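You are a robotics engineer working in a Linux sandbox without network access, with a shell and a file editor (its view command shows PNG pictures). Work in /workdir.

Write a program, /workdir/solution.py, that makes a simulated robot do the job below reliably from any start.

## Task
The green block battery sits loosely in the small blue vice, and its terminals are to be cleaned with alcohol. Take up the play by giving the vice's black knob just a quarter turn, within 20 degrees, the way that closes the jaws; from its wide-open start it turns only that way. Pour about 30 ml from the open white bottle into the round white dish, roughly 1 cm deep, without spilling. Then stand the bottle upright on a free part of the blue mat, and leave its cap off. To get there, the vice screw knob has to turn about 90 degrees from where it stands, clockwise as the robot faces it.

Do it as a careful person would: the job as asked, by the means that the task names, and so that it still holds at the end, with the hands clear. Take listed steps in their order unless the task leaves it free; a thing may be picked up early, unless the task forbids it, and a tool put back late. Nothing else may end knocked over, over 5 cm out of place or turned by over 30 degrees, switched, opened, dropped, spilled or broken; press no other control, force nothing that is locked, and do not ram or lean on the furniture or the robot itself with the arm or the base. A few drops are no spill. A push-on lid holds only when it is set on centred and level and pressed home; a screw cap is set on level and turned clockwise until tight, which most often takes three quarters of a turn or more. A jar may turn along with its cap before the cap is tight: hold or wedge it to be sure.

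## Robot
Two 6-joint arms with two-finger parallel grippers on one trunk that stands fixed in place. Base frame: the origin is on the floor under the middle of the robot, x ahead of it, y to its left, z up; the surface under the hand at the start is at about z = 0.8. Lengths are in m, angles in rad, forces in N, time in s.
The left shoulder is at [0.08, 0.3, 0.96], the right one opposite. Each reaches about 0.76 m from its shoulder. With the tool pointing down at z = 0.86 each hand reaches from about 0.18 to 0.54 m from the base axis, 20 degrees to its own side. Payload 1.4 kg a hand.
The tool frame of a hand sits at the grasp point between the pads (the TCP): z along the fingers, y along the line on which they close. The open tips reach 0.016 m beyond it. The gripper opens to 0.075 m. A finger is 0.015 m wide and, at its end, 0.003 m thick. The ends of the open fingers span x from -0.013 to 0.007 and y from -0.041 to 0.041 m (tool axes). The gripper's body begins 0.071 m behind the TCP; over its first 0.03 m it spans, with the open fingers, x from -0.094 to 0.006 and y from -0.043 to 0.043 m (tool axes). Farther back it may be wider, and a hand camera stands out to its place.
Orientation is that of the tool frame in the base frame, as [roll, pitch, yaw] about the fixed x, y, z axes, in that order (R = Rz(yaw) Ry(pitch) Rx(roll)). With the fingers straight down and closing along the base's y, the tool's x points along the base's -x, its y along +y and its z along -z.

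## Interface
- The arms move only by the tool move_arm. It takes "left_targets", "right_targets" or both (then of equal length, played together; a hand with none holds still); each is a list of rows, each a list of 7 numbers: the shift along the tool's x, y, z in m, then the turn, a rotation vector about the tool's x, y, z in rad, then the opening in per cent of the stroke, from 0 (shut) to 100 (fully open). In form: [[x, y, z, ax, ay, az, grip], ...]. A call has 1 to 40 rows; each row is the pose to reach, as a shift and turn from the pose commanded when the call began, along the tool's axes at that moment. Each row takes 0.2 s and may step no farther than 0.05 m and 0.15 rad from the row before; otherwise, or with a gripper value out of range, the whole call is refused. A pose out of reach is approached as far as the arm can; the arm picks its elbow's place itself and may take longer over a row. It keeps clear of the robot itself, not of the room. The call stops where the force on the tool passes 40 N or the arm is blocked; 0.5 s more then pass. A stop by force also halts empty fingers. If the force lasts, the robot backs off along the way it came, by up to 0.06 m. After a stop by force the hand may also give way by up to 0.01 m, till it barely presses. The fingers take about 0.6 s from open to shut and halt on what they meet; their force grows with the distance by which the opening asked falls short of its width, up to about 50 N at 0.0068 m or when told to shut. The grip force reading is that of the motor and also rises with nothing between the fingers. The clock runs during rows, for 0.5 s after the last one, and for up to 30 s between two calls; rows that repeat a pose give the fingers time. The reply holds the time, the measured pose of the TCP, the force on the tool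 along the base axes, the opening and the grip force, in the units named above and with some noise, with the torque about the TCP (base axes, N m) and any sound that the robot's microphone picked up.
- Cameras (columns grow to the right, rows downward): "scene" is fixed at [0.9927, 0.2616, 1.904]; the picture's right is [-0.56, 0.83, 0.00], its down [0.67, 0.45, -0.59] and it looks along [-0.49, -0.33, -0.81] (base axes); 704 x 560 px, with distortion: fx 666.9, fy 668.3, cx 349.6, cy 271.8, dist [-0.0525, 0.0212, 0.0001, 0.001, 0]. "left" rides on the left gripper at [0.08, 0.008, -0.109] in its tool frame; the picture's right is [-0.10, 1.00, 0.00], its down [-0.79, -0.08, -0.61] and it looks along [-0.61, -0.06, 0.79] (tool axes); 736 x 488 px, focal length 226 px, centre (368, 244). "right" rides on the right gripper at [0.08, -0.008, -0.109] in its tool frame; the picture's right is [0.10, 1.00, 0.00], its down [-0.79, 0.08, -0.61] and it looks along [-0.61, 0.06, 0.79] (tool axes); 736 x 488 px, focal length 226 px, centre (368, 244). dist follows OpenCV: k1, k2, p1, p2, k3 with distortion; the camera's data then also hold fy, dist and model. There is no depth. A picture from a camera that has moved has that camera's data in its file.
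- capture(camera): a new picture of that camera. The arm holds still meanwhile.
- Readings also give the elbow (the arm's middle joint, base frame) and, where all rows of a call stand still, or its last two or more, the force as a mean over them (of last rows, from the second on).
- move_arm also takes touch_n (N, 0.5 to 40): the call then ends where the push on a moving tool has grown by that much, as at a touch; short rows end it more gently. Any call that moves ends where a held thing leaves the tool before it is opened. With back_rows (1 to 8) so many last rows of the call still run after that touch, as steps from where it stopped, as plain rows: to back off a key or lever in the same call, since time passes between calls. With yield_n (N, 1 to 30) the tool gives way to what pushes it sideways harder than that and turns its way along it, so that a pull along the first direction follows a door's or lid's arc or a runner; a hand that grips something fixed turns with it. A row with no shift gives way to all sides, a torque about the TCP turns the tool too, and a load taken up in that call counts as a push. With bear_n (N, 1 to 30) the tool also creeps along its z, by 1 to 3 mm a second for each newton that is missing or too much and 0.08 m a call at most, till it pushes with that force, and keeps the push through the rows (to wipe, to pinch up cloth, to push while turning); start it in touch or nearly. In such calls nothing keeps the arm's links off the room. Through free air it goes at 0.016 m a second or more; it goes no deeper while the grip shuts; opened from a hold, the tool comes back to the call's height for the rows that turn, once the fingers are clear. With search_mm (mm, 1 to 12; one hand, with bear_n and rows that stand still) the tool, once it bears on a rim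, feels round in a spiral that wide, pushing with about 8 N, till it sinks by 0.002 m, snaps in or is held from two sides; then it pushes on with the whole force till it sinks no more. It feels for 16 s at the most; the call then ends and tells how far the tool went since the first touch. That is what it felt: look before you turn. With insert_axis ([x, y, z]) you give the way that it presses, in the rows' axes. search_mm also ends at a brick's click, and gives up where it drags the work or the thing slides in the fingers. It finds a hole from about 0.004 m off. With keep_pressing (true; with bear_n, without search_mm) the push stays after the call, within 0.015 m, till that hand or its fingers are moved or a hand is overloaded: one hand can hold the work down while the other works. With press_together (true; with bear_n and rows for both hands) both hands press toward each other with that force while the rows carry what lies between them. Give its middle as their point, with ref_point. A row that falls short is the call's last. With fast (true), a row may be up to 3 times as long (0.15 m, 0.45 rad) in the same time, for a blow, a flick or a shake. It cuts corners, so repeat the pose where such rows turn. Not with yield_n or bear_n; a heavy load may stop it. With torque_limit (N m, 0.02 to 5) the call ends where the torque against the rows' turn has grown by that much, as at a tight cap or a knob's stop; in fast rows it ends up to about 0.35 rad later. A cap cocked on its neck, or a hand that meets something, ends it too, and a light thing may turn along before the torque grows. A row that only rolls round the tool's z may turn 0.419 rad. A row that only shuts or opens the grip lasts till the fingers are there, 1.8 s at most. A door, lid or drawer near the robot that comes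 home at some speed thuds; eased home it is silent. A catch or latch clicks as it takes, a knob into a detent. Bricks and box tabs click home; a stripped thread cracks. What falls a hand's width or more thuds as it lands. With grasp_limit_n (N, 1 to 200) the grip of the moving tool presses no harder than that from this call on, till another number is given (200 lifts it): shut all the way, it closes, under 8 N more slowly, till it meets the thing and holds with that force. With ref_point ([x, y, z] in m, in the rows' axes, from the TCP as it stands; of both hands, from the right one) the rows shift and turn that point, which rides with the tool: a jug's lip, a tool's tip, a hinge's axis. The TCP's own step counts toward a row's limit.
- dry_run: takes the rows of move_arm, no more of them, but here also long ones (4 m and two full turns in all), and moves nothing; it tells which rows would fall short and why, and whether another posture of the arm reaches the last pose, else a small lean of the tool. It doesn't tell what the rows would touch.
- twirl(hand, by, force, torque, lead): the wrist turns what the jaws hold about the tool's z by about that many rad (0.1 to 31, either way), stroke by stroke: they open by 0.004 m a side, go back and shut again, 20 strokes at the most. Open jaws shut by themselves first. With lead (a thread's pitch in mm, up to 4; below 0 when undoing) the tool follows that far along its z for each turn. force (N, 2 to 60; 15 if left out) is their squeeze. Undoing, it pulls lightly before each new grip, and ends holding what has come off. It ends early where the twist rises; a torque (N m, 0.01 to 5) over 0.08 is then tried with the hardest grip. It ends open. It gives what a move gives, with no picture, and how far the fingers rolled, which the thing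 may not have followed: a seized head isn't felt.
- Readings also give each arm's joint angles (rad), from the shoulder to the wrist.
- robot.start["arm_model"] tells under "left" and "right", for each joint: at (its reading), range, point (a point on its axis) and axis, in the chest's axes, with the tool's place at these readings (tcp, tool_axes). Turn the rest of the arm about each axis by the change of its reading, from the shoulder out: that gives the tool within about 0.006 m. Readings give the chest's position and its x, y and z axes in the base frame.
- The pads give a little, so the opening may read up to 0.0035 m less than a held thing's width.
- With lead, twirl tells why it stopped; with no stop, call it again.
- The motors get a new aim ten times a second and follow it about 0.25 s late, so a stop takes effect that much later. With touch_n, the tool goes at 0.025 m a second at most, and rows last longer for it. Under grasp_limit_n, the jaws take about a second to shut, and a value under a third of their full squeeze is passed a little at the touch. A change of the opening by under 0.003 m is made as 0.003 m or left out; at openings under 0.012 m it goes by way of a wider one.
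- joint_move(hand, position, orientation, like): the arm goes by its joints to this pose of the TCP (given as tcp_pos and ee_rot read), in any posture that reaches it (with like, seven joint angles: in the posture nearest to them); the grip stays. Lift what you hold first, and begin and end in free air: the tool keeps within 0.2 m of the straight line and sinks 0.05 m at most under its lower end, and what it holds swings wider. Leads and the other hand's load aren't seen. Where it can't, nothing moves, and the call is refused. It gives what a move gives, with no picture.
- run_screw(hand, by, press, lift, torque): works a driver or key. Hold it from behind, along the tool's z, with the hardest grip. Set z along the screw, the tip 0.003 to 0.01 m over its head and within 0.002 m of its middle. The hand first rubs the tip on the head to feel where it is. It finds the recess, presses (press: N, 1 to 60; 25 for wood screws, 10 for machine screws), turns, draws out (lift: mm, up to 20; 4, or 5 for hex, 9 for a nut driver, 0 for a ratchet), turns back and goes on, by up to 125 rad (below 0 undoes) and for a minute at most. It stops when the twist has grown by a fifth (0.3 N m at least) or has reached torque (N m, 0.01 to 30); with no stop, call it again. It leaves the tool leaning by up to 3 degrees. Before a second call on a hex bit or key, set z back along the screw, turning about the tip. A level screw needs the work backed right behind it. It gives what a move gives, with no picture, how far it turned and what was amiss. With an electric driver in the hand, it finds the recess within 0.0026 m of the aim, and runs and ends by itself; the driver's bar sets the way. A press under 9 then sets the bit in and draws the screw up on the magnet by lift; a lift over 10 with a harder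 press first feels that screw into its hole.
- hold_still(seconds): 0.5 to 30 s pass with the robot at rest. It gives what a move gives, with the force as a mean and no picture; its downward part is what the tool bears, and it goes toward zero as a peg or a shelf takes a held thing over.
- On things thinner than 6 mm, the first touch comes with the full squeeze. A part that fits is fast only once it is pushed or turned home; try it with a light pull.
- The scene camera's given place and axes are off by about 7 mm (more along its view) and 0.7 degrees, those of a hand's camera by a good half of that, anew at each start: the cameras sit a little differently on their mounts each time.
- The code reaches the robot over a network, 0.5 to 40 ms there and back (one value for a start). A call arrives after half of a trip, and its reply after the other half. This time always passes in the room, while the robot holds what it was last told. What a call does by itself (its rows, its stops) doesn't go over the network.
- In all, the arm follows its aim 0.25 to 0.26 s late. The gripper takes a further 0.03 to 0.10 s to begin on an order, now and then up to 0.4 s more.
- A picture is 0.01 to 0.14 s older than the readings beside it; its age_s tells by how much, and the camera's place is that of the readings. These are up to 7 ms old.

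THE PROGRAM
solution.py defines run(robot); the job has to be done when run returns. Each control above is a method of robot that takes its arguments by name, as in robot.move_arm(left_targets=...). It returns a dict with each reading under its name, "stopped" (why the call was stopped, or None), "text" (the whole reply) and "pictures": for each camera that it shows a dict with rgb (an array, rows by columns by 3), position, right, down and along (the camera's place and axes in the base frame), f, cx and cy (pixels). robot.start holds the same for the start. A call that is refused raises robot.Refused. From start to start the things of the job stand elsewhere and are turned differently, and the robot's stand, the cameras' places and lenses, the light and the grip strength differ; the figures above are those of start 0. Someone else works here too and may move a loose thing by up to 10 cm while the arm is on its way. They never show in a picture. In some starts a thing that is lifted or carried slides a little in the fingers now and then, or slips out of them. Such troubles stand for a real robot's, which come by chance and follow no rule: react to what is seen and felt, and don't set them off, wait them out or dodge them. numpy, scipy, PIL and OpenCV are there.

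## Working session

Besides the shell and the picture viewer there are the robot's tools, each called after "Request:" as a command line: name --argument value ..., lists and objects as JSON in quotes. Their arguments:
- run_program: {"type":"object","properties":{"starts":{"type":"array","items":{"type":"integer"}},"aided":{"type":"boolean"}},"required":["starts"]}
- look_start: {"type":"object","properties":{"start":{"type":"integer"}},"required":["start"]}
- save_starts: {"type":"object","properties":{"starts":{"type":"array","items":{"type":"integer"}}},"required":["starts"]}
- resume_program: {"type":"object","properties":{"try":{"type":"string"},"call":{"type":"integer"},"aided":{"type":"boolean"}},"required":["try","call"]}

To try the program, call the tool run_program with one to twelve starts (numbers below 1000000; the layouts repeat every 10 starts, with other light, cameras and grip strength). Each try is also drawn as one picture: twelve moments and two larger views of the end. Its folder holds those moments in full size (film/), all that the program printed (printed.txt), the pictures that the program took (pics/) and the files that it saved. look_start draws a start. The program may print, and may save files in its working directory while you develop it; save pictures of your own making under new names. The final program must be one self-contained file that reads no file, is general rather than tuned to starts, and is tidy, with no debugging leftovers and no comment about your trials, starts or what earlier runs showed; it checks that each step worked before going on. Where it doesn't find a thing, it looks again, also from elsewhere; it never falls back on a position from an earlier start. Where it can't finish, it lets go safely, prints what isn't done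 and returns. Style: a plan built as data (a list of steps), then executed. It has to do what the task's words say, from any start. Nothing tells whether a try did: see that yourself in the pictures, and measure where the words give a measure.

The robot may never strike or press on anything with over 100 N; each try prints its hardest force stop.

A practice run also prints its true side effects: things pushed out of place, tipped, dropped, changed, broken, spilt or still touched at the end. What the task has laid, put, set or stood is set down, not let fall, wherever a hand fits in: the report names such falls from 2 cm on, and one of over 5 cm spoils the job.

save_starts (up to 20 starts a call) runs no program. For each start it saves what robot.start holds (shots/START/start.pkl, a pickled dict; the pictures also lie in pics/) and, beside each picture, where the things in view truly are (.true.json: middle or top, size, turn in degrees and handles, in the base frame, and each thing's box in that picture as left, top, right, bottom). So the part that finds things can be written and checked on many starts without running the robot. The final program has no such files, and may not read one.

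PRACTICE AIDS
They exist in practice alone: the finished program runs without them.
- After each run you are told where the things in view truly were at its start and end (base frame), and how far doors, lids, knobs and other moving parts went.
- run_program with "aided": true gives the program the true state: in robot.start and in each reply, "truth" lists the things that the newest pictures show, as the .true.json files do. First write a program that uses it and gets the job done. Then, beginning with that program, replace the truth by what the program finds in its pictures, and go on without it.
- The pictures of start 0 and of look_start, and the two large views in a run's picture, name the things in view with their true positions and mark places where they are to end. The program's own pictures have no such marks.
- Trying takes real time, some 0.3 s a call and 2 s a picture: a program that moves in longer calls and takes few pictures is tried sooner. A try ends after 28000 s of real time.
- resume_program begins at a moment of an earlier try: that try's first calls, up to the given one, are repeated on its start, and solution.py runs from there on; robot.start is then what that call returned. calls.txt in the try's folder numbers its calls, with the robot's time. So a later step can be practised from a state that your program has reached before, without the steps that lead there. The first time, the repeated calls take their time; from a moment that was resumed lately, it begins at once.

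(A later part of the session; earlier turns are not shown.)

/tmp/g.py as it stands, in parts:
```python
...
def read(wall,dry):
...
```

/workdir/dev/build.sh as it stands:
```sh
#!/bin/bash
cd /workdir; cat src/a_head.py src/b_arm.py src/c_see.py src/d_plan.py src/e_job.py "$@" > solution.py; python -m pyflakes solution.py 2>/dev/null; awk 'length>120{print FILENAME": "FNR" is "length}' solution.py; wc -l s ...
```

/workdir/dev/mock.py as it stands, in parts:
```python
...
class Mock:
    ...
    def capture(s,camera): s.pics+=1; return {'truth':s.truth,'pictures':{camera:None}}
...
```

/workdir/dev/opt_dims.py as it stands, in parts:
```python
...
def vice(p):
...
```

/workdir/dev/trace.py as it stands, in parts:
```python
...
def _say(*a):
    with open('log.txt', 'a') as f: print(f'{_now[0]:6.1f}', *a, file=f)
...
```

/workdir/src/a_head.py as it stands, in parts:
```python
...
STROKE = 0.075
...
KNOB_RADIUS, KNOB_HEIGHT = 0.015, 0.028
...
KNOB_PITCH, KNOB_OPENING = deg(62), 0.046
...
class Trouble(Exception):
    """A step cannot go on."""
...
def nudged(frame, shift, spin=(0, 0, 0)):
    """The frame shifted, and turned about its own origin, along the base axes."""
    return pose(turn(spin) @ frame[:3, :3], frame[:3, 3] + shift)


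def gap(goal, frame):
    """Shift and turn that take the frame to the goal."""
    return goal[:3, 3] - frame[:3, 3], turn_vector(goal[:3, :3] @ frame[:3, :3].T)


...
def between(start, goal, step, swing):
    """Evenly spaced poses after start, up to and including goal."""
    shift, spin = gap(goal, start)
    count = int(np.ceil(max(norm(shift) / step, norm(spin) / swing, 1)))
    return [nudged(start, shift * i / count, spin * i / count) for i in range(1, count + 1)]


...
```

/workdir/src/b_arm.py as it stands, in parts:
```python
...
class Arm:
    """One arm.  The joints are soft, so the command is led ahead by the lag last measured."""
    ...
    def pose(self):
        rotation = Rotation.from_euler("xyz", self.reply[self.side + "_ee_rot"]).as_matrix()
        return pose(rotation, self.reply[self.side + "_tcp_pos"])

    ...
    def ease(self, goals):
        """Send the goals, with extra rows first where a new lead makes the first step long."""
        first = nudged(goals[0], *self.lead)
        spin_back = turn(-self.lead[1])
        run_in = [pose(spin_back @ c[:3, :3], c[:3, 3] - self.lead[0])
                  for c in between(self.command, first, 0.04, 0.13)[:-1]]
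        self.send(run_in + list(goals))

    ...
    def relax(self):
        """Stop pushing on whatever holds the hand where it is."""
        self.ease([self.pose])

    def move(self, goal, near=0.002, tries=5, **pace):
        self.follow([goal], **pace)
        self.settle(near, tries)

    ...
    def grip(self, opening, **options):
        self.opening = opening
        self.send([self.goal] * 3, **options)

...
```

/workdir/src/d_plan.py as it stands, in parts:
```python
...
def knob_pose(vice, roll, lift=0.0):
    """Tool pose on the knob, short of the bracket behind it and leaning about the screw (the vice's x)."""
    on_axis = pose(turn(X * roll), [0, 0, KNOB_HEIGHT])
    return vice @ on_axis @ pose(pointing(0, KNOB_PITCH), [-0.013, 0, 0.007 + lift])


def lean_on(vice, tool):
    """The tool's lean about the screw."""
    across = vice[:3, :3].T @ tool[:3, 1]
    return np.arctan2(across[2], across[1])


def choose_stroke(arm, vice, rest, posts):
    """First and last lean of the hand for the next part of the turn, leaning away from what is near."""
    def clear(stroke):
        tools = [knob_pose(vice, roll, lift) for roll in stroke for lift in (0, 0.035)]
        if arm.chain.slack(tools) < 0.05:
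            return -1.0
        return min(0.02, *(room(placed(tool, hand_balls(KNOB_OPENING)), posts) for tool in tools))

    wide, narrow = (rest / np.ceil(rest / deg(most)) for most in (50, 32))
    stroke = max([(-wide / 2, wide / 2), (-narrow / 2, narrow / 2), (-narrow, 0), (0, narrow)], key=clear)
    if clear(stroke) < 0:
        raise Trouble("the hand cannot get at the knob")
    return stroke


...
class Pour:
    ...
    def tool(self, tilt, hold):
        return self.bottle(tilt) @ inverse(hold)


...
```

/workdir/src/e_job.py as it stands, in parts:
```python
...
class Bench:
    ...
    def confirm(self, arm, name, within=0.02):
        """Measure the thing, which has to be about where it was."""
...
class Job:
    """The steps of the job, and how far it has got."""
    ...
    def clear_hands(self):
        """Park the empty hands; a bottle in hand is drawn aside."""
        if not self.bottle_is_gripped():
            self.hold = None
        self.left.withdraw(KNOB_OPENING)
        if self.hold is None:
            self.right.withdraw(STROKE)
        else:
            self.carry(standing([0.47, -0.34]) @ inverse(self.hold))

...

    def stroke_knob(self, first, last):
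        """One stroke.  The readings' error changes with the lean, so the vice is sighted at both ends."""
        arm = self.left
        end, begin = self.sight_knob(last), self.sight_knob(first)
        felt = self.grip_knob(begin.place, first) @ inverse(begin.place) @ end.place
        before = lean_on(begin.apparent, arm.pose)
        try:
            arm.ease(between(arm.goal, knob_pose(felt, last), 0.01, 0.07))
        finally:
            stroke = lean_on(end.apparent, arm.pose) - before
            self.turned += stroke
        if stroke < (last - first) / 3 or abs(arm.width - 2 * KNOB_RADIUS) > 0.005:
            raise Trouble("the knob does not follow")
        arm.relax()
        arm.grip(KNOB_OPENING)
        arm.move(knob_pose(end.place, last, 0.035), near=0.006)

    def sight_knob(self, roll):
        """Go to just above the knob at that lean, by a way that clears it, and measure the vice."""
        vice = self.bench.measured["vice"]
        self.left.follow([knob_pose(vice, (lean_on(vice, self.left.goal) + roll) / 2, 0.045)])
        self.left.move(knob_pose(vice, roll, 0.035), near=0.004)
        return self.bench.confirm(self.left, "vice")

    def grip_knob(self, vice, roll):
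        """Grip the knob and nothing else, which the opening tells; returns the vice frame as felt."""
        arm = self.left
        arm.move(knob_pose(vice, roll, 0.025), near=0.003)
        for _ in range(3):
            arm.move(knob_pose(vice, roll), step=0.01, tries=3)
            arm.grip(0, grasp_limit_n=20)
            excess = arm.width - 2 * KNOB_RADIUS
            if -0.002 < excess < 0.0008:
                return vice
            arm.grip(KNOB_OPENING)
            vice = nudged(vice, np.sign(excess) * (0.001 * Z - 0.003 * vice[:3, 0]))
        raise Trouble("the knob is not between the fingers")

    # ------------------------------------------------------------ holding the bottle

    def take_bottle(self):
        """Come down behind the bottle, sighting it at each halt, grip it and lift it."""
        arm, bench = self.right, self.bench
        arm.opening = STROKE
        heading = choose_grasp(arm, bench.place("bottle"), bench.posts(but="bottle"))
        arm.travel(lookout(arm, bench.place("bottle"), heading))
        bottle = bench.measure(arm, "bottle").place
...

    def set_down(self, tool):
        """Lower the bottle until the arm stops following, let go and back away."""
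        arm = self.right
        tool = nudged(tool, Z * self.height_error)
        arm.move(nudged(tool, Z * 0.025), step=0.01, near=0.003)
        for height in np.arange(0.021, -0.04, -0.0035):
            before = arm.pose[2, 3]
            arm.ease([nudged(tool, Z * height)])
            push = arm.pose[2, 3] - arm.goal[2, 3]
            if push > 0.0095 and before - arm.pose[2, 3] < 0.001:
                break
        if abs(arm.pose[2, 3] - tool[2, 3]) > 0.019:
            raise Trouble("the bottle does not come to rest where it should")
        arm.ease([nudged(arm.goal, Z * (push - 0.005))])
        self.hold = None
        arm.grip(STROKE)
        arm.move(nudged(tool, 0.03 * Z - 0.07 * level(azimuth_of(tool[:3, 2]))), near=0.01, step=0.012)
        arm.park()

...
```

```bash
cd /workdir; python - <<'EOF'
p='src/e_job.py'; s=open(p).read()
old=s[s.index("    def stroke_knob(self"):s.index("    def grip_knob(self")]
new='''    def stroke_knob(self, first, last):
        """One stroke.  The readings' error changes with the lean, so the vice is sighted at both ends."""
        arm = self.left
        end, begin = self.sight_knob(last), self.sight_knob(first)
        end = nudged(end, self.grip_knob(begin, first))
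        before = arm.pose
        try:
            arm.ease(between(arm.goal, knob_pose(end, last), 0.01, 0.07))
        finally:
            stroke = gap(arm.pose, before)[1] @ end[:3, 0]
            self.turned += stroke
        if stroke < (last - first) / 3 or abs(arm.width - 2 * KNOB_RADIUS) > 0.005:
            raise Trouble("the knob does not follow")
        arm.relax()
        arm.grip(KNOB_OPENING)
        arm.move(knob_pose(end, last, 0.035), near=0.006)

    def sight_knob(self, roll):
        """The vice's place, measured from just above the knob at that lean."""
        self.left.move(knob_pose(self.bench.measured["vice"], roll, 0.035), near=0.004)
        return self.bench.confirm(self.left, "vice").place

    def grip_knob(self, vice, roll):
        """Grip the knob and nothing else, as the opening tells; returns how far the hand had to shift for it."""
        arm, shift = self.left, np.zeros(3)
        arm.move(knob_pose(vice, roll, 0.025), near=0.003)
        for _ in range(3):
            arm.move(nudged(knob_pose(vice, roll), shift), step=0.01, tries=3)
            arm.grip(0, grasp_limit_n=20)
            excess = arm.width - 2 * KNOB_RADIUS
            if -0.002 < excess < 0.0008:
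                return shift
            arm.grip(KNOB_OPENING)
            shift += np.sign(excess) * (0.001 * Z - 0.003 * vice[:3, 0])
        raise Trouble("the knob is not between the fingers")

'''
s=s.replace(s[s.index("    def stroke_knob(self"):s.index("    # ------------------------------------------------------------ holding the bottle")],new); open(p,'w').write(s)
p='src/d_plan.py'; s=open(p).read()
s=s.replace(s[s.index("def lean_on("):s.index("def choose_stroke(")],""); open(p,'w').write(s)
EOF
dev/build.sh dev/trace.py | tail -1; grep read_dish runs/013_start20/log.txt | tail -22;  grep read_dish runs/013_start21/log.txt | tail -18
```

```text
1316 solution.py
 134.5 read_dish ml 0.0 tint -12 tilt 75.2 0.01s
 135.4 read_dish ml 0.0 tint -12 tilt 75.9 0.01s
 136.3 read_dish ml 0.0 tint -10 tilt 76.9 0.01s
 137.2 read_dish ml 0.0 tint -14 tilt 77.6 0.01s
 138.0 read_dish ml 0.0 tint -11 tilt 78.7 0.01s
 138.9 read_dish ml 0.0 tint -12 tilt 79.1 0.01s
 139.8 read_dish ml 0.0 tint -18 tilt 80.3 0.01s
 140.6 read_dish ml 0.0 tint -13 tilt 80.7 0.01s
 141.5 read_dish ml 0.0 tint -17 tilt 81.5 0.01s
 142.3 read_dish ml 0.0 tint -12 tilt 82.6 0.01s
 143.2 read_dish ml 0.0 tint -9 tilt 83.4 0.01s
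 144.1 read_dish ml 0.0 tint -6 tilt 83.7 0.01s
 144.9 read_dish ml 0.0 tint 7 tilt 85.0 0.01s
 145.8 read_dish ml 0.0 tint 25 tilt 85.5 0.01s
 146.7 read_dish ml 13.2 tint 32 tilt 85.9 0.01s
 147.6 read_dish ml 12.4 tint 37 tilt 86.4 0.01s
 148.4 read_dish ml 18.0 tint 35 tilt 86.5 0.01s
 149.3 read_dish ml 18.8 tint 42 tilt 87.8 0.01s
 150.1 read_dish ml 30.1 tint 40 tilt 87.8 0.01s
 153.0 read_dish ml 26.9 tint 49 tilt 62.1 0.01s
 153.8 read_dish ml 26.9 tint 51 tilt 62.1 0.01s
 154.6 read_dish ml 26.9 tint 50 tilt 62.1 0.01s
 176.1 read_dish ml 0.0 tint -19 tilt 83.0 0.01s
 177.0 read_dish ml 0.0 tint -19 tilt 84.4 0.01s
 177.8 read_dish ml 0.0 tint -13 tilt 84.9 0.01s
 178.7 read_dish ml 0.0 tint -14 tilt 85.6 0.01s
 179.5 read_dish ml 0.0 tint -14 tilt 86.5 0.01s
 180.4 read_dish ml 0.0 tint 10 tilt 87.3 0.01s
 181.2 read_dish ml 10.0 tint 16 tilt 87.7 0.01s
 182.1 read_dish ml 17.2 tint 17 tilt 88.0 0.01s
 182.9 read_dish ml 18.8 tint 28 tilt 88.4 0.01s
 184.3 read_dish ml 21.2 tint 32 tilt 88.3 0.01s
 185.1 read_dish ml 24.4 tint 32 tilt 88.7 0.01s
 186.1 read_dish ml 25.3 tint 32 tilt 88.9 0.01s
 186.9 read_dish ml 26.9 tint 29 tilt 89.5 0.01s
 187.8 read_dish ml 27.7 tint 35 tilt 89.6 0.01s
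 188.6 read_dish ml 30.1 tint 31 tilt 90.3 0.01s
 191.8 read_dish ml 31.7 tint 36 tilt 62.7 0.01s
 192.5 read_dish ml 31.7 tint 35 tilt 62.7 0.01s
 193.3 read_dish ml 31.7 tint 35 tilt 62.7 0.01s
```

Request:
run_program --starts '[22,23,24,25]'

```text
start 22: the program ran to its end; ended at 200 s after 268 calls; force stops 0; side effects: none; picture: runs/018_start22/film.png
truly, at the start (base frame, m): vice screw knob middle [0.439, 0.2, 0.828], turned to -0.0 degrees (shut 0.0, open 2340.0); alcohol bottle middle [0.422, -0.197, 0.866], turned 75.0 degrees; solvent dish middle [0.403, 0.083, 0.815], turned -134.0 degrees; blue bench mat middle [0.775, -0.28, 0.801], turned -90.0 degrees; vice jaw middle [0.505, 0.2, 0.833], slid to 0.0 (shut 0.0, open 0.026); small vice middle [0.51, 0.2, 0.826], turned -90.0 degrees; block battery middle [0.528, 0.202, 0.834], turned 107.0 degrees; lid middle [0.55, -0.2, 0.808], turned -90.0 degrees; curved tweezers middle [0.623, -0.216, 0.803], turned -90.0 degrees; thin heat-shrink sleeve middle [0.638, -0.302, 0.803], turned -70.0 degrees; tweezers leaf middle [0.623, -0.216, 0.807], turned to 5.0 degrees (shut 5.0, open 0.0); wide heat-shrink sleeve middle [0.618, -0.41, 0.805], turned -25.0 degrees; wide heat-shrink sleeve middle [0.634, -0.372, 0.805], turned -80.0 degrees; processor chip middle [0.7, -0.292, 0.811], turned -90.0 degrees; solid-core audio wire middle [0.681, -0.422, 0.803], turned -90.0 degrees; board power switch middle [0.712, -0.344, 0.816], slid to 0.0 (shut 0.0, open 0.006)
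truly, at the end (base frame, m): vice screw knob middle [0.439, 0.201, 0.828], turned to 91.8 degrees (shut 0.0, open 2340.0); alcohol bottle middle [0.655, -0.031, 0.868], turned 41.0 degrees; solvent dish middle [0.403, 0.083, 0.815], turned -134.0 degrees; blue bench mat middle [0.775, -0.28, 0.801], turned -90.0 degrees; wide heat-shrink sleeve middle [0.618, -0.41, 0.805], turned -25.0 degrees; vice jaw middle [0.506, 0.2, 0.833], slid to 0.001 (shut 0.0, open 0.026)
truly, parts that move: vice screw knob turns from 0 (shut) to 2340 (open) degrees: -0 at the start, -0 to 91.8 on the way, 91.8 at the end; vice jaw slides from 0 (shut) to 26 (open) mm: 0 at the start, 0 to 1 on the way, 1 at the end; tweezers leaf turns from 5 (shut) to 0 (open) degrees: 5 at the start, 5 to 5 on the way, 5 at the end; board power switch slides from 0 (shut) to 6 (open) mm: 0 at the start, 0 to 0 on the way, 0 at the end; reset button slides from 0 (shut) to 2 (open) mm: -0 at the start, -0 to -0 on the way, -0 at the end; phase trimmer wheel turns from -130 (shut) to 130 (open) degrees: -0 at the start, -0 to -0 on the way, -0 at the end; upright blue capacitor turns from 0 (shut) to 68 (open) degrees: -0 at the start, -0 to -0 on the way, -0 at the end; hue trimmer wheel turns from -130 (shut) to 130 (open) degrees: -0 at the start, -0 to -0 on the way, -0 at the end
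The knob is turned by 90 degrees.
The dish holds about 26 ml.
The bottle has slid in the fingers by 6 mm at its mouth.
The bottle has slid in the fingers by 11 mm at its mouth.
The bottle stands on the mat.
The job is done.

start 23: the program ran to its end; ended at 191 s after 231 calls; force stops 0; side effects: none; picture: runs/018_start23/film.png
truly, at the start (base frame, m): vice screw knob middle [0.389, 0.25, 0.828], turned to -0.0 degrees (shut 0.0, open 2340.0); alcohol bottle middle [0.402, 0.013, 0.866], turned -172.0 degrees; solvent dish middle [0.479, 0.134, 0.815], turned 37.0 degrees; blue bench mat middle [0.725, -0.23, 0.801], turned -90.0 degrees; vice jaw middle [0.455, 0.25, 0.833], slid to 0.0 (shut 0.0, open 0.026); block battery middle [0.478, 0.252, 0.834], turned 107.0 degrees; small vice middle [0.46, 0.25, 0.826], turned -90.0 degrees; lid middle [0.5, -0.15, 0.808], turned -90.0 degrees; wide heat-shrink sleeve middle [0.568, -0.36, 0.805], turned -25.0 degrees; wide heat-shrink sleeve middle [0.584, -0.322, 0.805], turned -80.0 degrees; thin heat-shrink sleeve middle [0.588, -0.252, 0.803], turned -70.0 degrees; curved tweezers middle [0.573, -0.166, 0.803], turned -90.0 degrees; tweezers leaf middle [0.573, -0.166, 0.807], turned to 5.0 degrees (shut 5.0, open 0.0); solid-core audio wire middle [0.631, -0.372, 0.803], turned -90.0 degrees; processor chip middle [0.65, -0.242, 0.811], turned -90.0 degrees; board power switch middle [0.662, -0.294, 0.816], slid to 0.0 (shut 0.0, open 0.006)
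truly, at the end (base frame, m): vice screw knob middle [0.389, 0.251, 0.828], turned to 91.6 degrees (shut 0.0, open 2340.0); alcohol bottle middle [0.614, 0.022, 0.868], turned 163.0 degrees; solvent dish middle [0.479, 0.134, 0.815], turned 37.0 degrees; blue bench mat middle [0.725, -0.23, 0.801], turned -90.0 degrees; vice jaw middle [0.456, 0.25, 0.833], slid to 0.001 (shut 0.0, open 0.026); block battery middle [0.478, 0.252, 0.834], turned -144.0 degrees; small vice middle [0.46, 0.25, 0.826], turned -90.0 degrees; wide heat-shrink sleeve middle [0.568, -0.36, 0.805], turned -25.0 degrees; test cartridge middle [0.596, -0.49, 0.809], turned -90.0 degrees; wide heat-shrink sleeve middle [0.584, -0.322, 0.805], turned -80.0 degrees; thin heat-shrink sleeve middle [0.566, -0.282, 0.803], turned -125.0 degrees
truly, parts that move: vice screw knob turns from 0 (shut) to 2340 (open) degrees: -0 at the start, -0 to 91.6 on the way, 91.6 at the end; vice jaw slides from 0 (shut) to 26 (open) mm: 0 at the start, 0 to 1 on the way, 1 at the end; tweezers leaf turns from 5 (shut) to 0 (open) degrees: 5 at the start, 5 to 5 on the way, 5 at the end; board power switch slides from 0 (shut) to 6 (open) mm: 0 at the start, 0 to 0 on the way, 0 at the end; reset button slides from 0 (shut) to 2 (open) mm: -0 at the start, -0 to -0 on the way, -0 at the end; phase trimmer wheel turns from -130 (shut) to 130 (open) degrees: -0 at the start, -0 to -0 on the way, -0 at the end; upright blue capacitor turns from 0 (shut) to 68 (open) degrees: -0 at the start, -0 to -0 on the way, -0 at the end; hue trimmer wheel turns from -130 (shut) to 130 (open) degrees: -0 at the start, -0 to -0 on the way, -0 at the end
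The knob is turned by 90 degrees.
The bottle has slid in the fingers by 4 mm at its mouth.
The bottle has slid in the fingers by 6 mm at its mouth.
The dish holds about 30 ml.
The bottle stands on the mat.
The job is done.

start 24: the program ran to its end; ended at 245 s after 300 calls; force stops 0; side effects: none; picture: runs/018_start24/film.png
truly, at the start (base frame, m): vice screw knob middle [0.489, 0.25, 0.828], turned to -0.0 degrees (shut 0.0, open 2340.0); alcohol bottle middle [0.576, -0.038, 0.866], turned 135.0 degrees; solvent dish middle [0.448, 0.076, 0.815], turned 106.0 degrees; blue bench mat middle [0.825, -0.23, 0.801], turned -90.0 degrees; vice jaw middle [0.555, 0.25, 0.833], slid to 0.0 (shut 0.0, open 0.026); small vice middle [0.56, 0.25, 0.826], turned -90.0 degrees; block battery middle [0.578, 0.252, 0.834], turned 107.0 degrees; lid middle [0.6, -0.15, 0.808], turned -90.0 degrees; wide heat-shrink sleeve middle [0.668, -0.36, 0.805], turned -25.0 degrees; wide heat-shrink sleeve middle [0.684, -0.322, 0.805], turned -80.0 degrees; curved tweezers middle [0.673, -0.166, 0.803], turned -90.0 degrees; tweezers leaf middle [0.673, -0.166, 0.807], turned to 5.0 degrees (shut 5.0, open 0.0); solid-core audio wire middle [0.731, -0.372, 0.803], turned -90.0 degrees; processor chip middle [0.75, -0.242, 0.811], turned -90.0 degrees; test cartridge middle [0.696, -0.49, 0.809], turned -90.0 degrees; flux brush middle [0.709, 0.145, 0.807], turned -28.0 degrees
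truly, at the end (base frame, m): vice screw knob middle [0.489, 0.25, 0.828], turned to 91.8 degrees (shut 0.0, open 2340.0); alcohol bottle middle [0.698, 0.017, 0.868], turned 135.0 degrees; solvent dish middle [0.448, 0.076, 0.815], turned 106.0 degrees; blue bench mat middle [0.825, -0.23, 0.801], turned -90.0 degrees
truly, parts that move: vice screw knob turns from 0 (shut) to 2340 (open) degrees: -0 at the start, -0 to 91.8 on the way, 91.8 at the end; vice jaw slides from 0 (shut) to 26 (open) mm: 0 at the start, 0 to 1 on the way, 1 at the end; tweezers leaf turns from 5 (shut) to 0 (open) degrees: 5 at the start, 5 to 5 on the way, 5 at the end; reset button slides from 0 (shut) to 2 (open) mm: -0 at the start, -0 to -0 on the way, -0 at the end; phase trimmer wheel turns from -130 (shut) to 130 (open) degrees: -0 at the start, -0 to -0 on the way, -0 at the end; hue trimmer wheel turns from -130 (shut) to 130 (open) degrees: -0 at the start, -0 to -0 on the way, -0 at the end; upright blue capacitor turns from 0 (shut) to 68 (open) degrees: -0 at the start, -0 to -0 on the way, -0 at the end; board power switch slides from 0 (shut) to 6 (open) mm: 0 at the start, 0 to 0 on the way, 0 at the end
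The knob is turned by 91 degrees.
The dish holds about 28 ml.
Could not stand the bottle on the mat: the bottle does not come to rest where it should.
The bottle has slid in the fingers by 8 mm at its mouth.
The bottle stands on the mat.
The job is done.

start 25: the program ran to its end; ended at 184 s after 229 calls; force stops 0; side effects: none; picture: runs/018_start25/film.png
truly, at the start (base frame, m): vice screw knob middle [0.439, 0.2, 0.828], turned to -0.0 degrees (shut 0.0, open 2340.0); alcohol bottle middle [0.491, -0.148, 0.866], turned -167.0 degrees; solvent dish middle [0.461, 0.083, 0.815], turned -29.0 degrees; blue bench mat middle [0.775, -0.28, 0.801], turned -90.0 degrees; vice jaw middle [0.505, 0.2, 0.833], slid to 0.0 (shut 0.0, open 0.026); small vice middle [0.51, 0.2, 0.826], turned -90.0 degrees; block battery middle [0.528, 0.202, 0.834], turned 107.0 degrees; lid middle [0.55, -0.2, 0.808], turned -90.0 degrees; curved tweezers middle [0.623, -0.216, 0.803], turned -90.0 degrees; tweezers leaf middle [0.623, -0.216, 0.807], turned to 5.0 degrees (shut 5.0, open 0.0); thin heat-shrink sleeve middle [0.638, -0.302, 0.803], turned -70.0 degrees; wide heat-shrink sleeve middle [0.618, -0.41, 0.805], turned -25.0 degrees; wide heat-shrink sleeve middle [0.634, -0.372, 0.805], turned -80.0 degrees; processor chip middle [0.7, -0.292, 0.811], turned -90.0 degrees; board power switch middle [0.712, -0.344, 0.816], slid to 0.0 (shut 0.0, open 0.006); bus buffer chip middle [0.729, -0.23, 0.811], turned -90.0 degrees
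truly, at the end (base frame, m): vice screw knob middle [0.439, 0.201, 0.828], turned to 91.9 degrees (shut 0.0, open 2340.0); alcohol bottle middle [0.655, -0.03, 0.868], turned -141.0 degrees; solvent dish middle [0.461, 0.083, 0.815], turned -29.0 degrees; blue bench mat middle [0.775, -0.28, 0.801], turned -90.0 degrees
truly, parts that move: vice screw knob turns from 0 (shut) to 2340 (open) degrees: -0 at the start, -0 to 91.9 on the way, 91.9 at the end; vice jaw slides from 0 (shut) to 26 (open) mm: 0 at the start, 0 to 1 on the way, 1 at the end; tweezers leaf turns from 5 (shut) to 0 (open) degrees: 5 at the start, 5 to 5 on the way, 5 at the end; board power switch slides from 0 (shut) to 6 (open) mm: 0 at the start, 0 to 0 on the way, 0 at the end; phase trimmer wheel turns from -130 (shut) to 130 (open) degrees: -0 at the start, -0 to -0 on the way, -0 at the end; hue trimmer wheel turns from -130 (shut) to 130 (open) degrees: -0 at the start, -0 to -0 on the way, -0 at the end; upright blue capacitor turns from 0 (shut) to 68 (open) degrees: -0 at the start, -0 to -0 on the way, -0 at the end
The knob is turned by 90 degrees.
The bottle has slid in the fingers by 6 mm at its mouth.
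The dish holds about 28 ml.
The bottle stands on the mat.
The job is done.
```

```bash
cd /workdir; grep -A40 choose_stand runs/018_start24/log.txt | cut -c1-150 | head -40; echo; grep -B4 -A30 choose_stand runs/018_start22/log.txt | cut -c1-150| head -24; for s in 22 23 24 25; do echo $s; grep read_dish runs/018_start$s/log.txt | awk '{printf "%s/%s/%s ", $4,$6,$8}' | tr ' ' '\n' | tail -18 | tr '\n' ' '; echo; done
```

```text
 178.8 choose_stand [0.6975 0.02   0.802 ] head 27 1.50s
 182.9 find_held q 0.44 mouth [2.2 0.4 0. ] rot [-0.4  1.8  0.2] w 0.0477 0.05s
 185.5 find_held q 0.41 mouth [ 0.6  0.4 -0.3] rot [-0.2  0.7  0. ] w 0.0477 0.04s
 193.6 find_held q 0.46 mouth [-6.5  0.1 -4.1] rot [ 0.3 -4.2 -0. ] w 0.0477 0.05s
 196.1 find_held q 0.44 mouth [ 0.4 -0.1  0.2] rot [-0.  0. -0.] w 0.0477 0.05s
 198.6 find_held q 0.44 mouth [ 0.3 -0.4  0.3] rot [ 0.2  0.1 -0. ] w 0.0477 0.05s
 201.1 find_held q 0.42 mouth [-0.  -0.  -0.2] rot [-0.1  0.1  0.1] w 0.0477 0.05s
 202.1 find_held q 0.43 mouth [ 0.6 -0.4 -0.1] rot [-0.1  0.1  0. ] w 0.0477 0.05s
 202.1 find_in_scene vice [0.4861 0.2492] yaw 2 q 0.53 5.55s
 202.1 find_in_scene dish [0.445  0.0719] yaw 0 q 0.55 1.87s
 202.1 choose_stand [0.6975 0.02   0.802 ] head 27 2.71s
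 214.8 find_held q 0.44 mouth [-0.2 -0.3  0.4] rot [-0.  -0.1  0.1] w 0.0477 0.05s
 217.3 find_held q 0.44 mouth [0.9 0.  0.2] rot [-0.1  0.4  0.1] w 0.0477 0.04s
 219.8 find_held q 0.45 mouth [0.4 0.2 0.1] rot [-0.3  0.2  0.1] w 0.0477 0.04s
 222.4 find_held q 0.41 mouth [-1.6 -0.2  0.7] rot [ 0.2 -1.1  0.1] w 0.0477 0.05s
 223.4 find_held q 0.38 mouth [-0.7  0.2  0.6] rot [ 0.1 -0.7 -0. ] w 0.0477 0.04s
 245.1 find_in_scene vice [0.486  0.2494] yaw 2 q 0.53 5.80s
 245.1 find_in_scene bottle [0.6954 0.0161] yaw 0 q 0.60 1.90s
 245.1 find_in_scene dish [0.445  0.0719] yaw 0 q 0.55 1.85s

 155.3 read_dish ml 30.1 tint 61 tilt 87.8 0.01s
 158.2 read_dish ml 26.1 tint 63 tilt 63.1 0.01s
 159.0 read_dish ml 26.1 tint 63 tilt 63.1 0.01s
 159.8 read_dish ml 26.1 tint 63 tilt 63.1 0.01s
 170.5 choose_stand [ 0.6525 -0.025   0.802 ] head 25 0.01s
 173.1 find_held q 0.43 mouth [-5.6 -0.9 -1.1] rot [ 1.2 -2.6  0. ] w 0.0475 0.04s
 175.7 find_held q 0.45 mouth [-8.  -0.7 -8.1] rot [ 0.5 -4.9  0.1] w 0.0475 0.04s
 175.7 choose_stand [ 0.6525 -0.025   0.802 ] head 24 0.01s
 176.9 find_held q 0.46 mouth [ 0.  -0.2 -1.5] rot [ 0.2 -0.  -0. ] w 0.0475 0.04s
 199.9 find_in_scene vice [0.4311 0.1972] yaw -1 q 0.56 4.76s
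 199.9 find_in_scene bottle [ 0.6485 -0.0368] yaw 0 q 0.61 1.54s
 199.9 find_in_scene dish [0.394  0.0785] yaw 0 q 0.62 1.49s
22
18.8/56/87.8 25.3/56/87.8 23.6/65/62.6 23.6/65/62.6 24.4/64/62.6 24.4/64/82.7 24.4/60/83.2 24.4/62/84.3 24.4/62/84.6 24.4/63/85.3 24.4/63/85.6 24.4/61/86.5 24.4/63/86.7 24.4/63/87.6 30.1/61/87.8 26.1/63/63.1 26.1/63/63.1 26.1/63/63.1 
23
0.0/-27/79.2 0.0/-27/79.9 0.0/-25/81.1 0.0/-26/81.9 0.0/-25/82.4 0.0/-23/83.1 0.0/-13/85.0 0.0/-10/84.7 0.0/-3/84.4 0.0/6/85.9 13.2/16/86.4 16.4/18/87.2 14.8/24/88.4 22.0/25/88.1 25.3/27/87.6 30.1/33/62.8 29.3/32/62.8 30.1/32/62.8 
24
0.0/-9/86.2 0.0/-10/87.0 0.0/-10/88.0 0.0/-9/89.1 0.0/-10/89.6 0.0/2/90.4 0.0/-5/91.3 8.4/32/92.0 0.0/39/92.6 14.8/45/93.4 18.0/46/93.4 18.8/53/93.4 19.6/52/94.1 25.3/53/94.5 27.7/54/94.5 27.7/63/62.8 27.7/62/62.8 27.7/62/62.8 
25
0.0/-26/77.6 0.0/-27/78.8 0.0/-20/79.2 0.0/-27/79.9 0.0/-26/80.6 0.0/-11/82.0 0.0/-8/82.1 10.8/-8/82.7 21.2/6/83.3 18.8/4/83.3 20.4/8/83.5 23.6/10/84.3 25.3/10/84.6 27.7/14/84.5 28.5/10/84.5 28.5/17/62.5 29.3/16/62.5 28.5/17/62.5 
```

View /workdir/runs/018_start24/film.png

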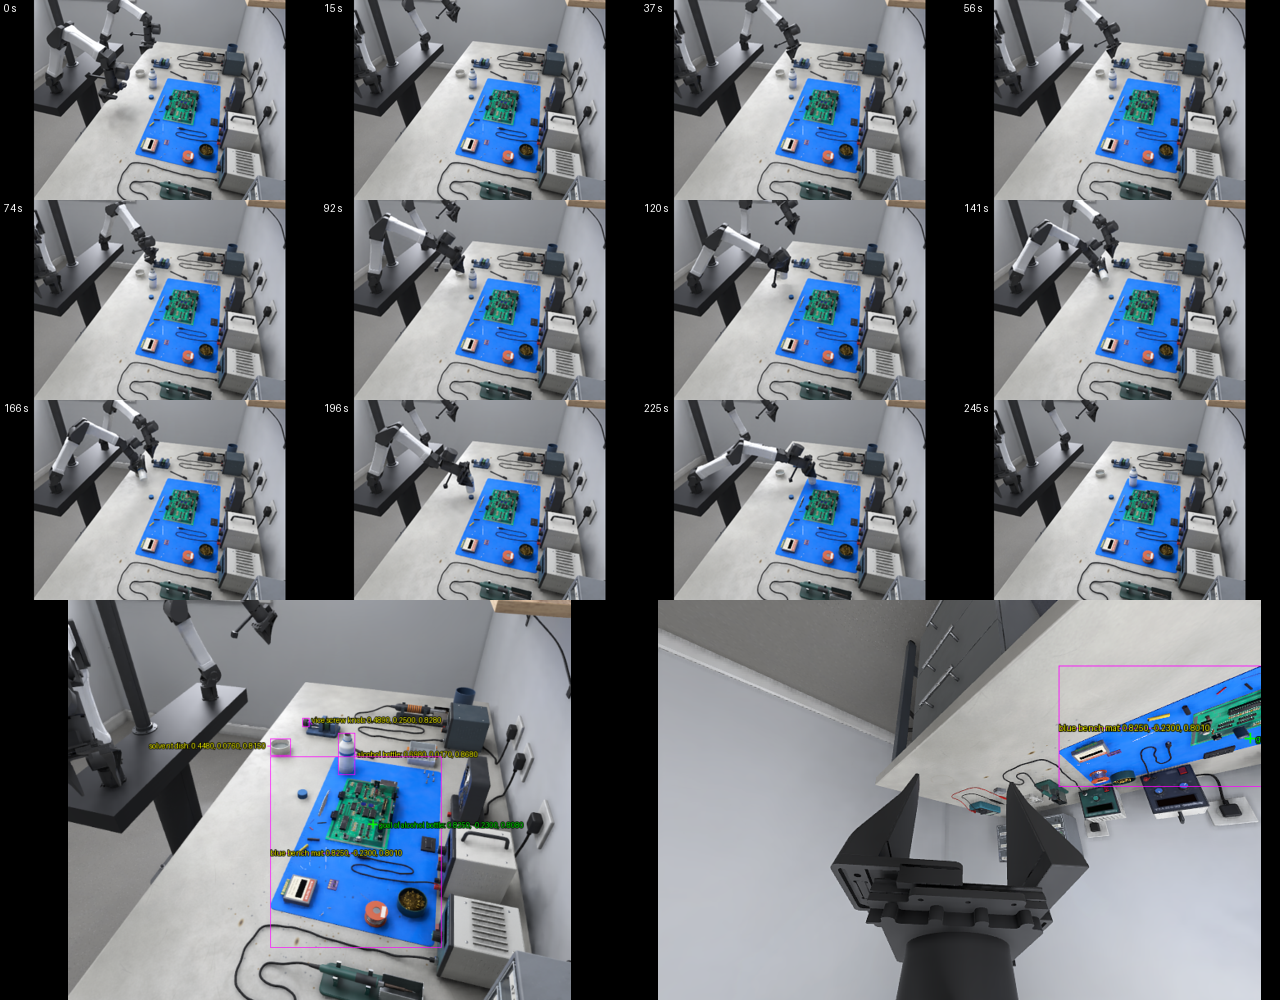

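```bash
cd /workdir; awk '$2>176 && $2<238' runs/018_start24/calls.txt | awk '{printf "%s:%s%s ", $1,$2,substr($4,1,1)}'; echo; grep -n "bottle r=" runs/018_start24/log.txt; grep "dish r=" runs/018_start24/log.txt
cat >> dev/trace.py <<'EOF'
_set_down = Job.set_down
def _set_down2(self, tool):
    ease = Arm.ease
    def ease2(arm, goals):
        ease(arm, goals)
        _say('  down goal', round(1000 * (arm.goal[2, 3] - tool[2, 3]), 1), 'pose', (1000 * gap(arm.pose, tool)[0]).round(1), np.degrees(gap(arm.pose, tool)[1]).round(1), 'F', arm.reply['right_ft_force'], 'herr', round(1000 * self.height_error, 1))
        if self.hold is None: Arm.ease = ease
    Arm.ease = ease2
    try: _set_down(self, tool)
    finally: Arm.ease = ease
Job.set_down = _set_down2
EOF
dev/build.sh dev/trace.py | tail -1
```

```text
237:176.1m 238:178.1m 239:178.8m 240:181.7m 241:182.9m 242:182.9c 243:184.4m 244:185.5m 245:185.5c 246:186.5m 247:187.2m 248:188.0m 249:188.7m 250:189.5m 251:190.2m 252:190.9m 253:192.3m 254:193.6m 255:193.6c 256:195.0m 257:196.1m 258:196.1c 259:197.5m 260:198.6m 261:198.6c 262:200.0m 263:201.1m 264:201.1c 265:202.1m 266:202.1c 267:202.2c 268:213.7m 269:214.8m 270:214.8c 271:216.2m 272:217.3m 273:217.3c 274:218.7m 275:219.8m 276:219.8c 277:221.2m 278:222.4m 279:222.4c 280:223.4m 281:223.4c 282:224.9m 283:225.6m 284:226.4m 285:227.1m 286:227.8m 287:228.5m 288:229.2m 289:229.9m 290:230.7m 291:231.4m 292:232.7m 293:234.4m 294:235.1m 295:236.6m 
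15:  89.8 find_from_hand bottle r=0.025 [ 0.5789 -0.0271  0.7995] yaw -0 q 0.58 0.20s
17:  92.9 find_from_hand bottle r=0.025 [ 0.5775 -0.0304  0.8029] yaw -0 q 0.54 0.18s
18:  92.9 find_from_hand bottle r=0.15 [ 0.5775 -0.0304  0.8029] yaw -0 q 0.54 0.92s
19:  97.1 find_from_hand bottle r=0.025 [ 0.5794 -0.0311  0.8036] yaw -0 q 0.60 0.19s
20:  99.2 find_from_hand bottle r=0.025 [ 0.5791 -0.0316  0.8037] yaw -0 q 0.61 0.20s
21: 100.3 find_from_hand bottle r=0.025 [ 0.5794 -0.0321  0.8045] yaw 0 q 0.58 0.20s
 124.0 find_from_hand dish r=0.025 [0.4464 0.0819 0.7964] yaw 0 q 0.76 0.14s
 124.0 find_from_hand dish r=0.025 [0.4485 0.0824 0.7991] yaw 0 q 0.51 0.14s
1327 solution.py
```

Request:
run_program --starts '[24]' --aided true

```text
start 24: the program ran to its end; ended at 204 s after 259 calls; force stops 0; side effects: none; picture: runs/019_start24/film.png
truly, at the start (base frame, m): vice screw knob middle [0.489, 0.25, 0.828], turned to -0.0 degrees (shut 0.0, open 2340.0); alcohol bottle middle [0.576, -0.038, 0.866], turned 135.0 degrees; solvent dish middle [0.448, 0.076, 0.815], turned 106.0 degrees; blue bench mat middle [0.825, -0.23, 0.801], turned -90.0 degrees; vice jaw middle [0.555, 0.25, 0.833], slid to 0.0 (shut 0.0, open 0.026); small vice middle [0.56, 0.25, 0.826], turned -90.0 degrees; block battery middle [0.578, 0.252, 0.834], turned 107.0 degrees; lid middle [0.6, -0.15, 0.808], turned -90.0 degrees; wide heat-shrink sleeve middle [0.668, -0.36, 0.805], turned -25.0 degrees; wide heat-shrink sleeve middle [0.684, -0.322, 0.805], turned -80.0 degrees; curved tweezers middle [0.673, -0.166, 0.803], turned -90.0 degrees; tweezers leaf middle [0.673, -0.166, 0.807], turned to 5.0 degrees (shut 5.0, open 0.0); solid-core audio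 wire middle [0.731, -0.372, 0.803], turned -90.0 degrees; processor chip middle [0.75, -0.242, 0.811], turned -90.0 degrees; test cartridge middle [0.696, -0.49, 0.809], turned -90.0 degrees; flux brush middle [0.709, 0.145, 0.807], turned -28.0 degrees
truly, at the end (base frame, m): vice screw knob middle [0.489, 0.25, 0.828], turned to 91.7 degrees (shut 0.0, open 2340.0); alcohol bottle middle [0.688, 0.018, 0.868], turned 135.0 degrees; solvent dish middle [0.448, 0.076, 0.815], turned 106.0 degrees; blue bench mat middle [0.825, -0.23, 0.801], turned -90.0 degrees
truly, parts that move: vice screw knob turns from 0 (shut) to 2340 (open) degrees: -0 at the start, -0 to 91.7 on the way, 91.7 at the end; vice jaw slides from 0 (shut) to 26 (open) mm: 0 at the start, 0 to 1 on the way, 1 at the end; tweezers leaf turns from 5 (shut) to 0 (open) degrees: 5 at the start, 5 to 5 on the way, 5 at the end; reset button slides from 0 (shut) to 2 (open) mm: -0 at the start, -0 to -0 on the way, -0 at the end; phase trimmer wheel turns from -130 (shut) to 130 (open) degrees: -0 at the start, -0 to -0 on the way, -0 at the end; hue trimmer wheel turns from -130 (shut) to 130 (open) degrees: -0 at the start, -0 to -0 on the way, -0 at the end; upright blue capacitor turns from 0 (shut) to 68 (open) degrees: -0 at the start, -0 to -0 on the way, -0 at the end
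The knob is turned by 91 degrees.
The dish holds about 28 ml.
The bottle has slid in the fingers by 4 mm at its mouth.
The bottle has slid in the fingers by 4 mm at its mouth.
The bottle stands on the mat.
The job is done.
```

```bash
cd /workdir; grep -A60 choose_stand runs/019_start24/log.txt | cut -c1-150 | head -60
```

```text
 173.5 choose_stand [0.6975 0.0275 0.802 ] head 28 0.92s
 177.3 find_held q 0.40 mouth [-3.8 -0.4 -0.7] rot [ 0.5 -1.4  0. ] w 0.0474 0.04s
 179.8 find_held q 0.40 mouth [-0.8  0.1  0. ] rot [-0.1 -0.6  0. ] w 0.0474 0.04s
 179.8 choose_stand [0.69  0.02  0.802] head 27 1.63s
 182.6 find_held q 0.41 mouth [-4.3 -0.7  0.4] rot [ 0.5 -3.   0.1] w 0.0474 0.04s
 183.6   down goal 29.5 pose [-1.8  0.5 23.4] [-0.3  0.8 -0.1] F [16.2, 8.0, -2.1] herr 4.5
 184.3   down goal 29.5 pose [-1.3 -0.  23.3] [-0.3  0.7 -0. ] F [-0.1, -0.8, -3.0] herr 4.5
 185.0   down goal 29.5 pose [ 1.  -0.1 31.4] [ 0.1 -0.4  0.1] F [-1.6, -0.5, -2.7] herr 4.5
 185.7   down goal 25.5 pose [ 1.9  0.7 32. ] [ 0.3 -0.8  0.1] F [7.9, 3.7, -0.4] herr 4.5
 186.4   down goal 22.0 pose [ 1.3  0.5 28. ] [ 0.2 -0.6  0.1] F [7.9, 4.1, -0.7] herr 4.5
 187.3   down goal 18.5 pose [ 1.   2.1 27.8] [ 0.5 -1.2  0.1] F [15.0, 8.2, -2.7] herr 4.5
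 188.0   down goal 15.0 pose [ 1.9  1.5 26.4] [ 0.6 -1.3  0. ] F [10.2, 4.9, -0.9] herr 4.5
 188.7   down goal 11.5 pose [ 0.5  0.3 20.2] [ 0.5 -1.   0.1] F [7.4, 2.3, -0.6] herr 4.5
 189.6   down goal 8.0 pose [ 1.6 -0.6 20.3] [ 0.6 -1.2  0. ] F [-4.2, -1.8, -0.8] herr 4.5
 190.3   down goal 15.3 pose [ 0.6  0.3 20.4] [ 0.5 -1.   0.1] F [1.5, 0.4, -2.5] herr 4.5
 193.4   down goal 31.7 pose [-48.8 -24.8  47.3] [ 0.8 -1.5  0. ] F [8.5, 5.2, -0.8] herr 4.5
 204.1 find_in_scene vice [0.4861 0.2492] yaw 2 q 0.53 5.52s
 204.1 find_in_scene bottle [0.6859 0.0164] yaw 0 q 0.62 1.80s
 204.1 find_in_scene dish [0.445  0.0718] yaw 0 q 0.55 1.75s
```

```bash
cd /workdir; python - <<'EOF'
import re,glob,numpy as np
for f in sorted(glob.glob('runs/01[12]_*/log.txt')):
    rows=[]
    for l in open(f):
        if l.startswith('  down'):
            v=[float(x) for x in re.findall(r'-?\d+\.?\d*(?:e-?\d+)?',l)]
            rows.append(f"{v[0]*1000:.0f}:{v[3]*1000:.0f}/{v[6]:.0f}/{(v[9]-0.868)*1000:.0f}/t{v[10]:.0f}")
    print(f[5:16],'x',v[7],' '.join(rows))
EOF
```

```text
011_start0/ x 0.636 25:27/1/29/t4 21:24/1/26/t4 17:20/3/23/t4 13:16/2/19/t4 9:11/1/14/t4 5:9/3/12/t4 1:3/0/5/t4 -3:-1/2/2/t4 -7:1/4/3/t4 -11:0/5/3/t4 -15:2/4/5/t4
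011_start1/ x 0.64 25:26/1/26/t2 21:21/1/20/t3 17:20/1/20/t2 13:16/1/15/t2 9:14/1/13/t2 5:9/1/9/t2 1:5/1/5/t2 -3:2/2/2/t2 -7:2/2/1/t2 -11:1/4/1/t2 -15:1/3/1/t2
011_start2/ x 0.643 25:26/-0/23/t3 21:24/1/21/t3 17:20/2/16/t3 13:17/3/14/t3 9:13/2/10/t3 5:8/2/5/t3 1:6/2/3/t3 -3:4/2/1/t3 -7:4/2/1/t3 -11:4/4/1/t2 -15:4/4/1/t2
011_start3/ x 0.596 25:24/2/25/t1 21:21/1/22/t1 17:19/1/20/t1 13:16/2/17/t1 9:13/2/14/t1 5:9/2/10/t1 1:5/1/6/t1 -3:1/1/1/t1 -7:-0/2/1/t2 -11:-1/5/1/t2 -15:-1/4/1/t3 -19:-1/6/1/t3
011_start4/ x 0.692 25:28/1/27/t3 21:24/1/23/t3 17:20/1/18/t3 13:16/2/14/t3 9:12/1/10/t3 5:8/1/7/t3 1:4/1/3/t3 -3:2/2/1/t3 -7:2/2/1/t3 -11:2/3/1/t3 -15:2/4/1/t3
012_start19 x 0.646 25:26/1/15/t5 21:22/1/10/t5 17:19/1/8/t5 13:15/-1/3/t5 9:13/1/2/t5 5:13/1/2/t6 1:13/2/2/t6 -3:12/4/2/t5 -7:12/2/1/t4
012_start5/ x 0.643 25:27/0/25/t5 21:26/2/24/t6 17:21/2/19/t5 13:17/2/15/t6 9:12/2/10/t5 5:9/1/7/t6 1:4/1/2/t5 -3:4/2/2/t6 -7:4/3/2/t6 -11:4/3/2/t7 -15:4/4/2/t7
012_start6/ x 0.64 25:26/1/24/t0 21:22/2/21/t0 17:23/1/21/t1 13:17/1/16/t1 9:14/1/13/t1 5:11/2/9/t1 1:6/2/5/t1 -3:3/0/1/t1 -7:2/2/1/t1 -11:2/4/1/t2 -15:2/3/1/t2
012_start7/ x 0.687 25:30/2/29/t1 21:27/1/26/t1 17:22/1/21/t1 13:18/1/17/t1 9:13/1/13/t1 5:9/1/9/t1 1:4/0/3/t1 -3:2/1/2/t1 -7:1/2/1/t1 -11:1/3/1/t1 -15:1/2/1/t2 -19:1/3/1/t1
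012_start8/ x 0.636 25:25/1/22/t3 21:21/2/18/t3 17:18/1/15/t4 13:15/2/12/t4 9:12/2/9/t4 5:8/1/5/t4 1:4/2/2/t4 -3:5/2/2/t4 -7:4/2/2/t4 -11:4/4/1/t3 -15:3/4/1/t2
```

```bash
cd /workdir; python - <<'EOF'
p='src/e_job.py'; s=open(p).read()
old=s[s.index("    def set_down(self"):s.index("        self.hold = None\n        arm.grip(STROKE)")]
new='''    def set_down(self, tool):
        """Lower the bottle until the arm lags by far more than friction explains, let go and back away."""
        arm = self.right
        tool = nudged(tool, Z * self.height_error)
        arm.move(nudged(tool, Z * 0.03), step=0.01, near=0.005)
        for height in np.arange(0.025, -0.05, -0.005):
            before = arm.pose[2, 3]
            arm.ease([nudged(tool, Z * height)])
            push = arm.pose[2, 3] - arm.goal[2, 3]
            if push > 0.022 and before - arm.pose[2, 3] < 0.0015:
                break
        arm.ease([nudged(arm.goal, Z * (push - 0.007))])
        if abs(arm.pose[2, 3] - tool[2, 3]) > 0.022:
            raise Trouble("the bottle does not come to rest where it should")
'''
s=s.replace(old,new); open(p,'w').write(s)
p='dev/trace.py'; s=open(p).read()
s=s.replace("round(1000 * self.height_error, 1))","round(1000 * self.height_error, 1), _truth(arm))")
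s+='''
def _truth(arm):
    if 'truth' not in arm.robot.start: return ''
    return [(t['centre'], t['tilt']) for t in arm.robot.capture(camera='right')['truth'] if t['name'] == 'alcohol bottle']
'''
open(p,'w').write(s)
EOF
dev/build.sh dev/trace.py | tail -1
```

```text
1331 solution.py
```

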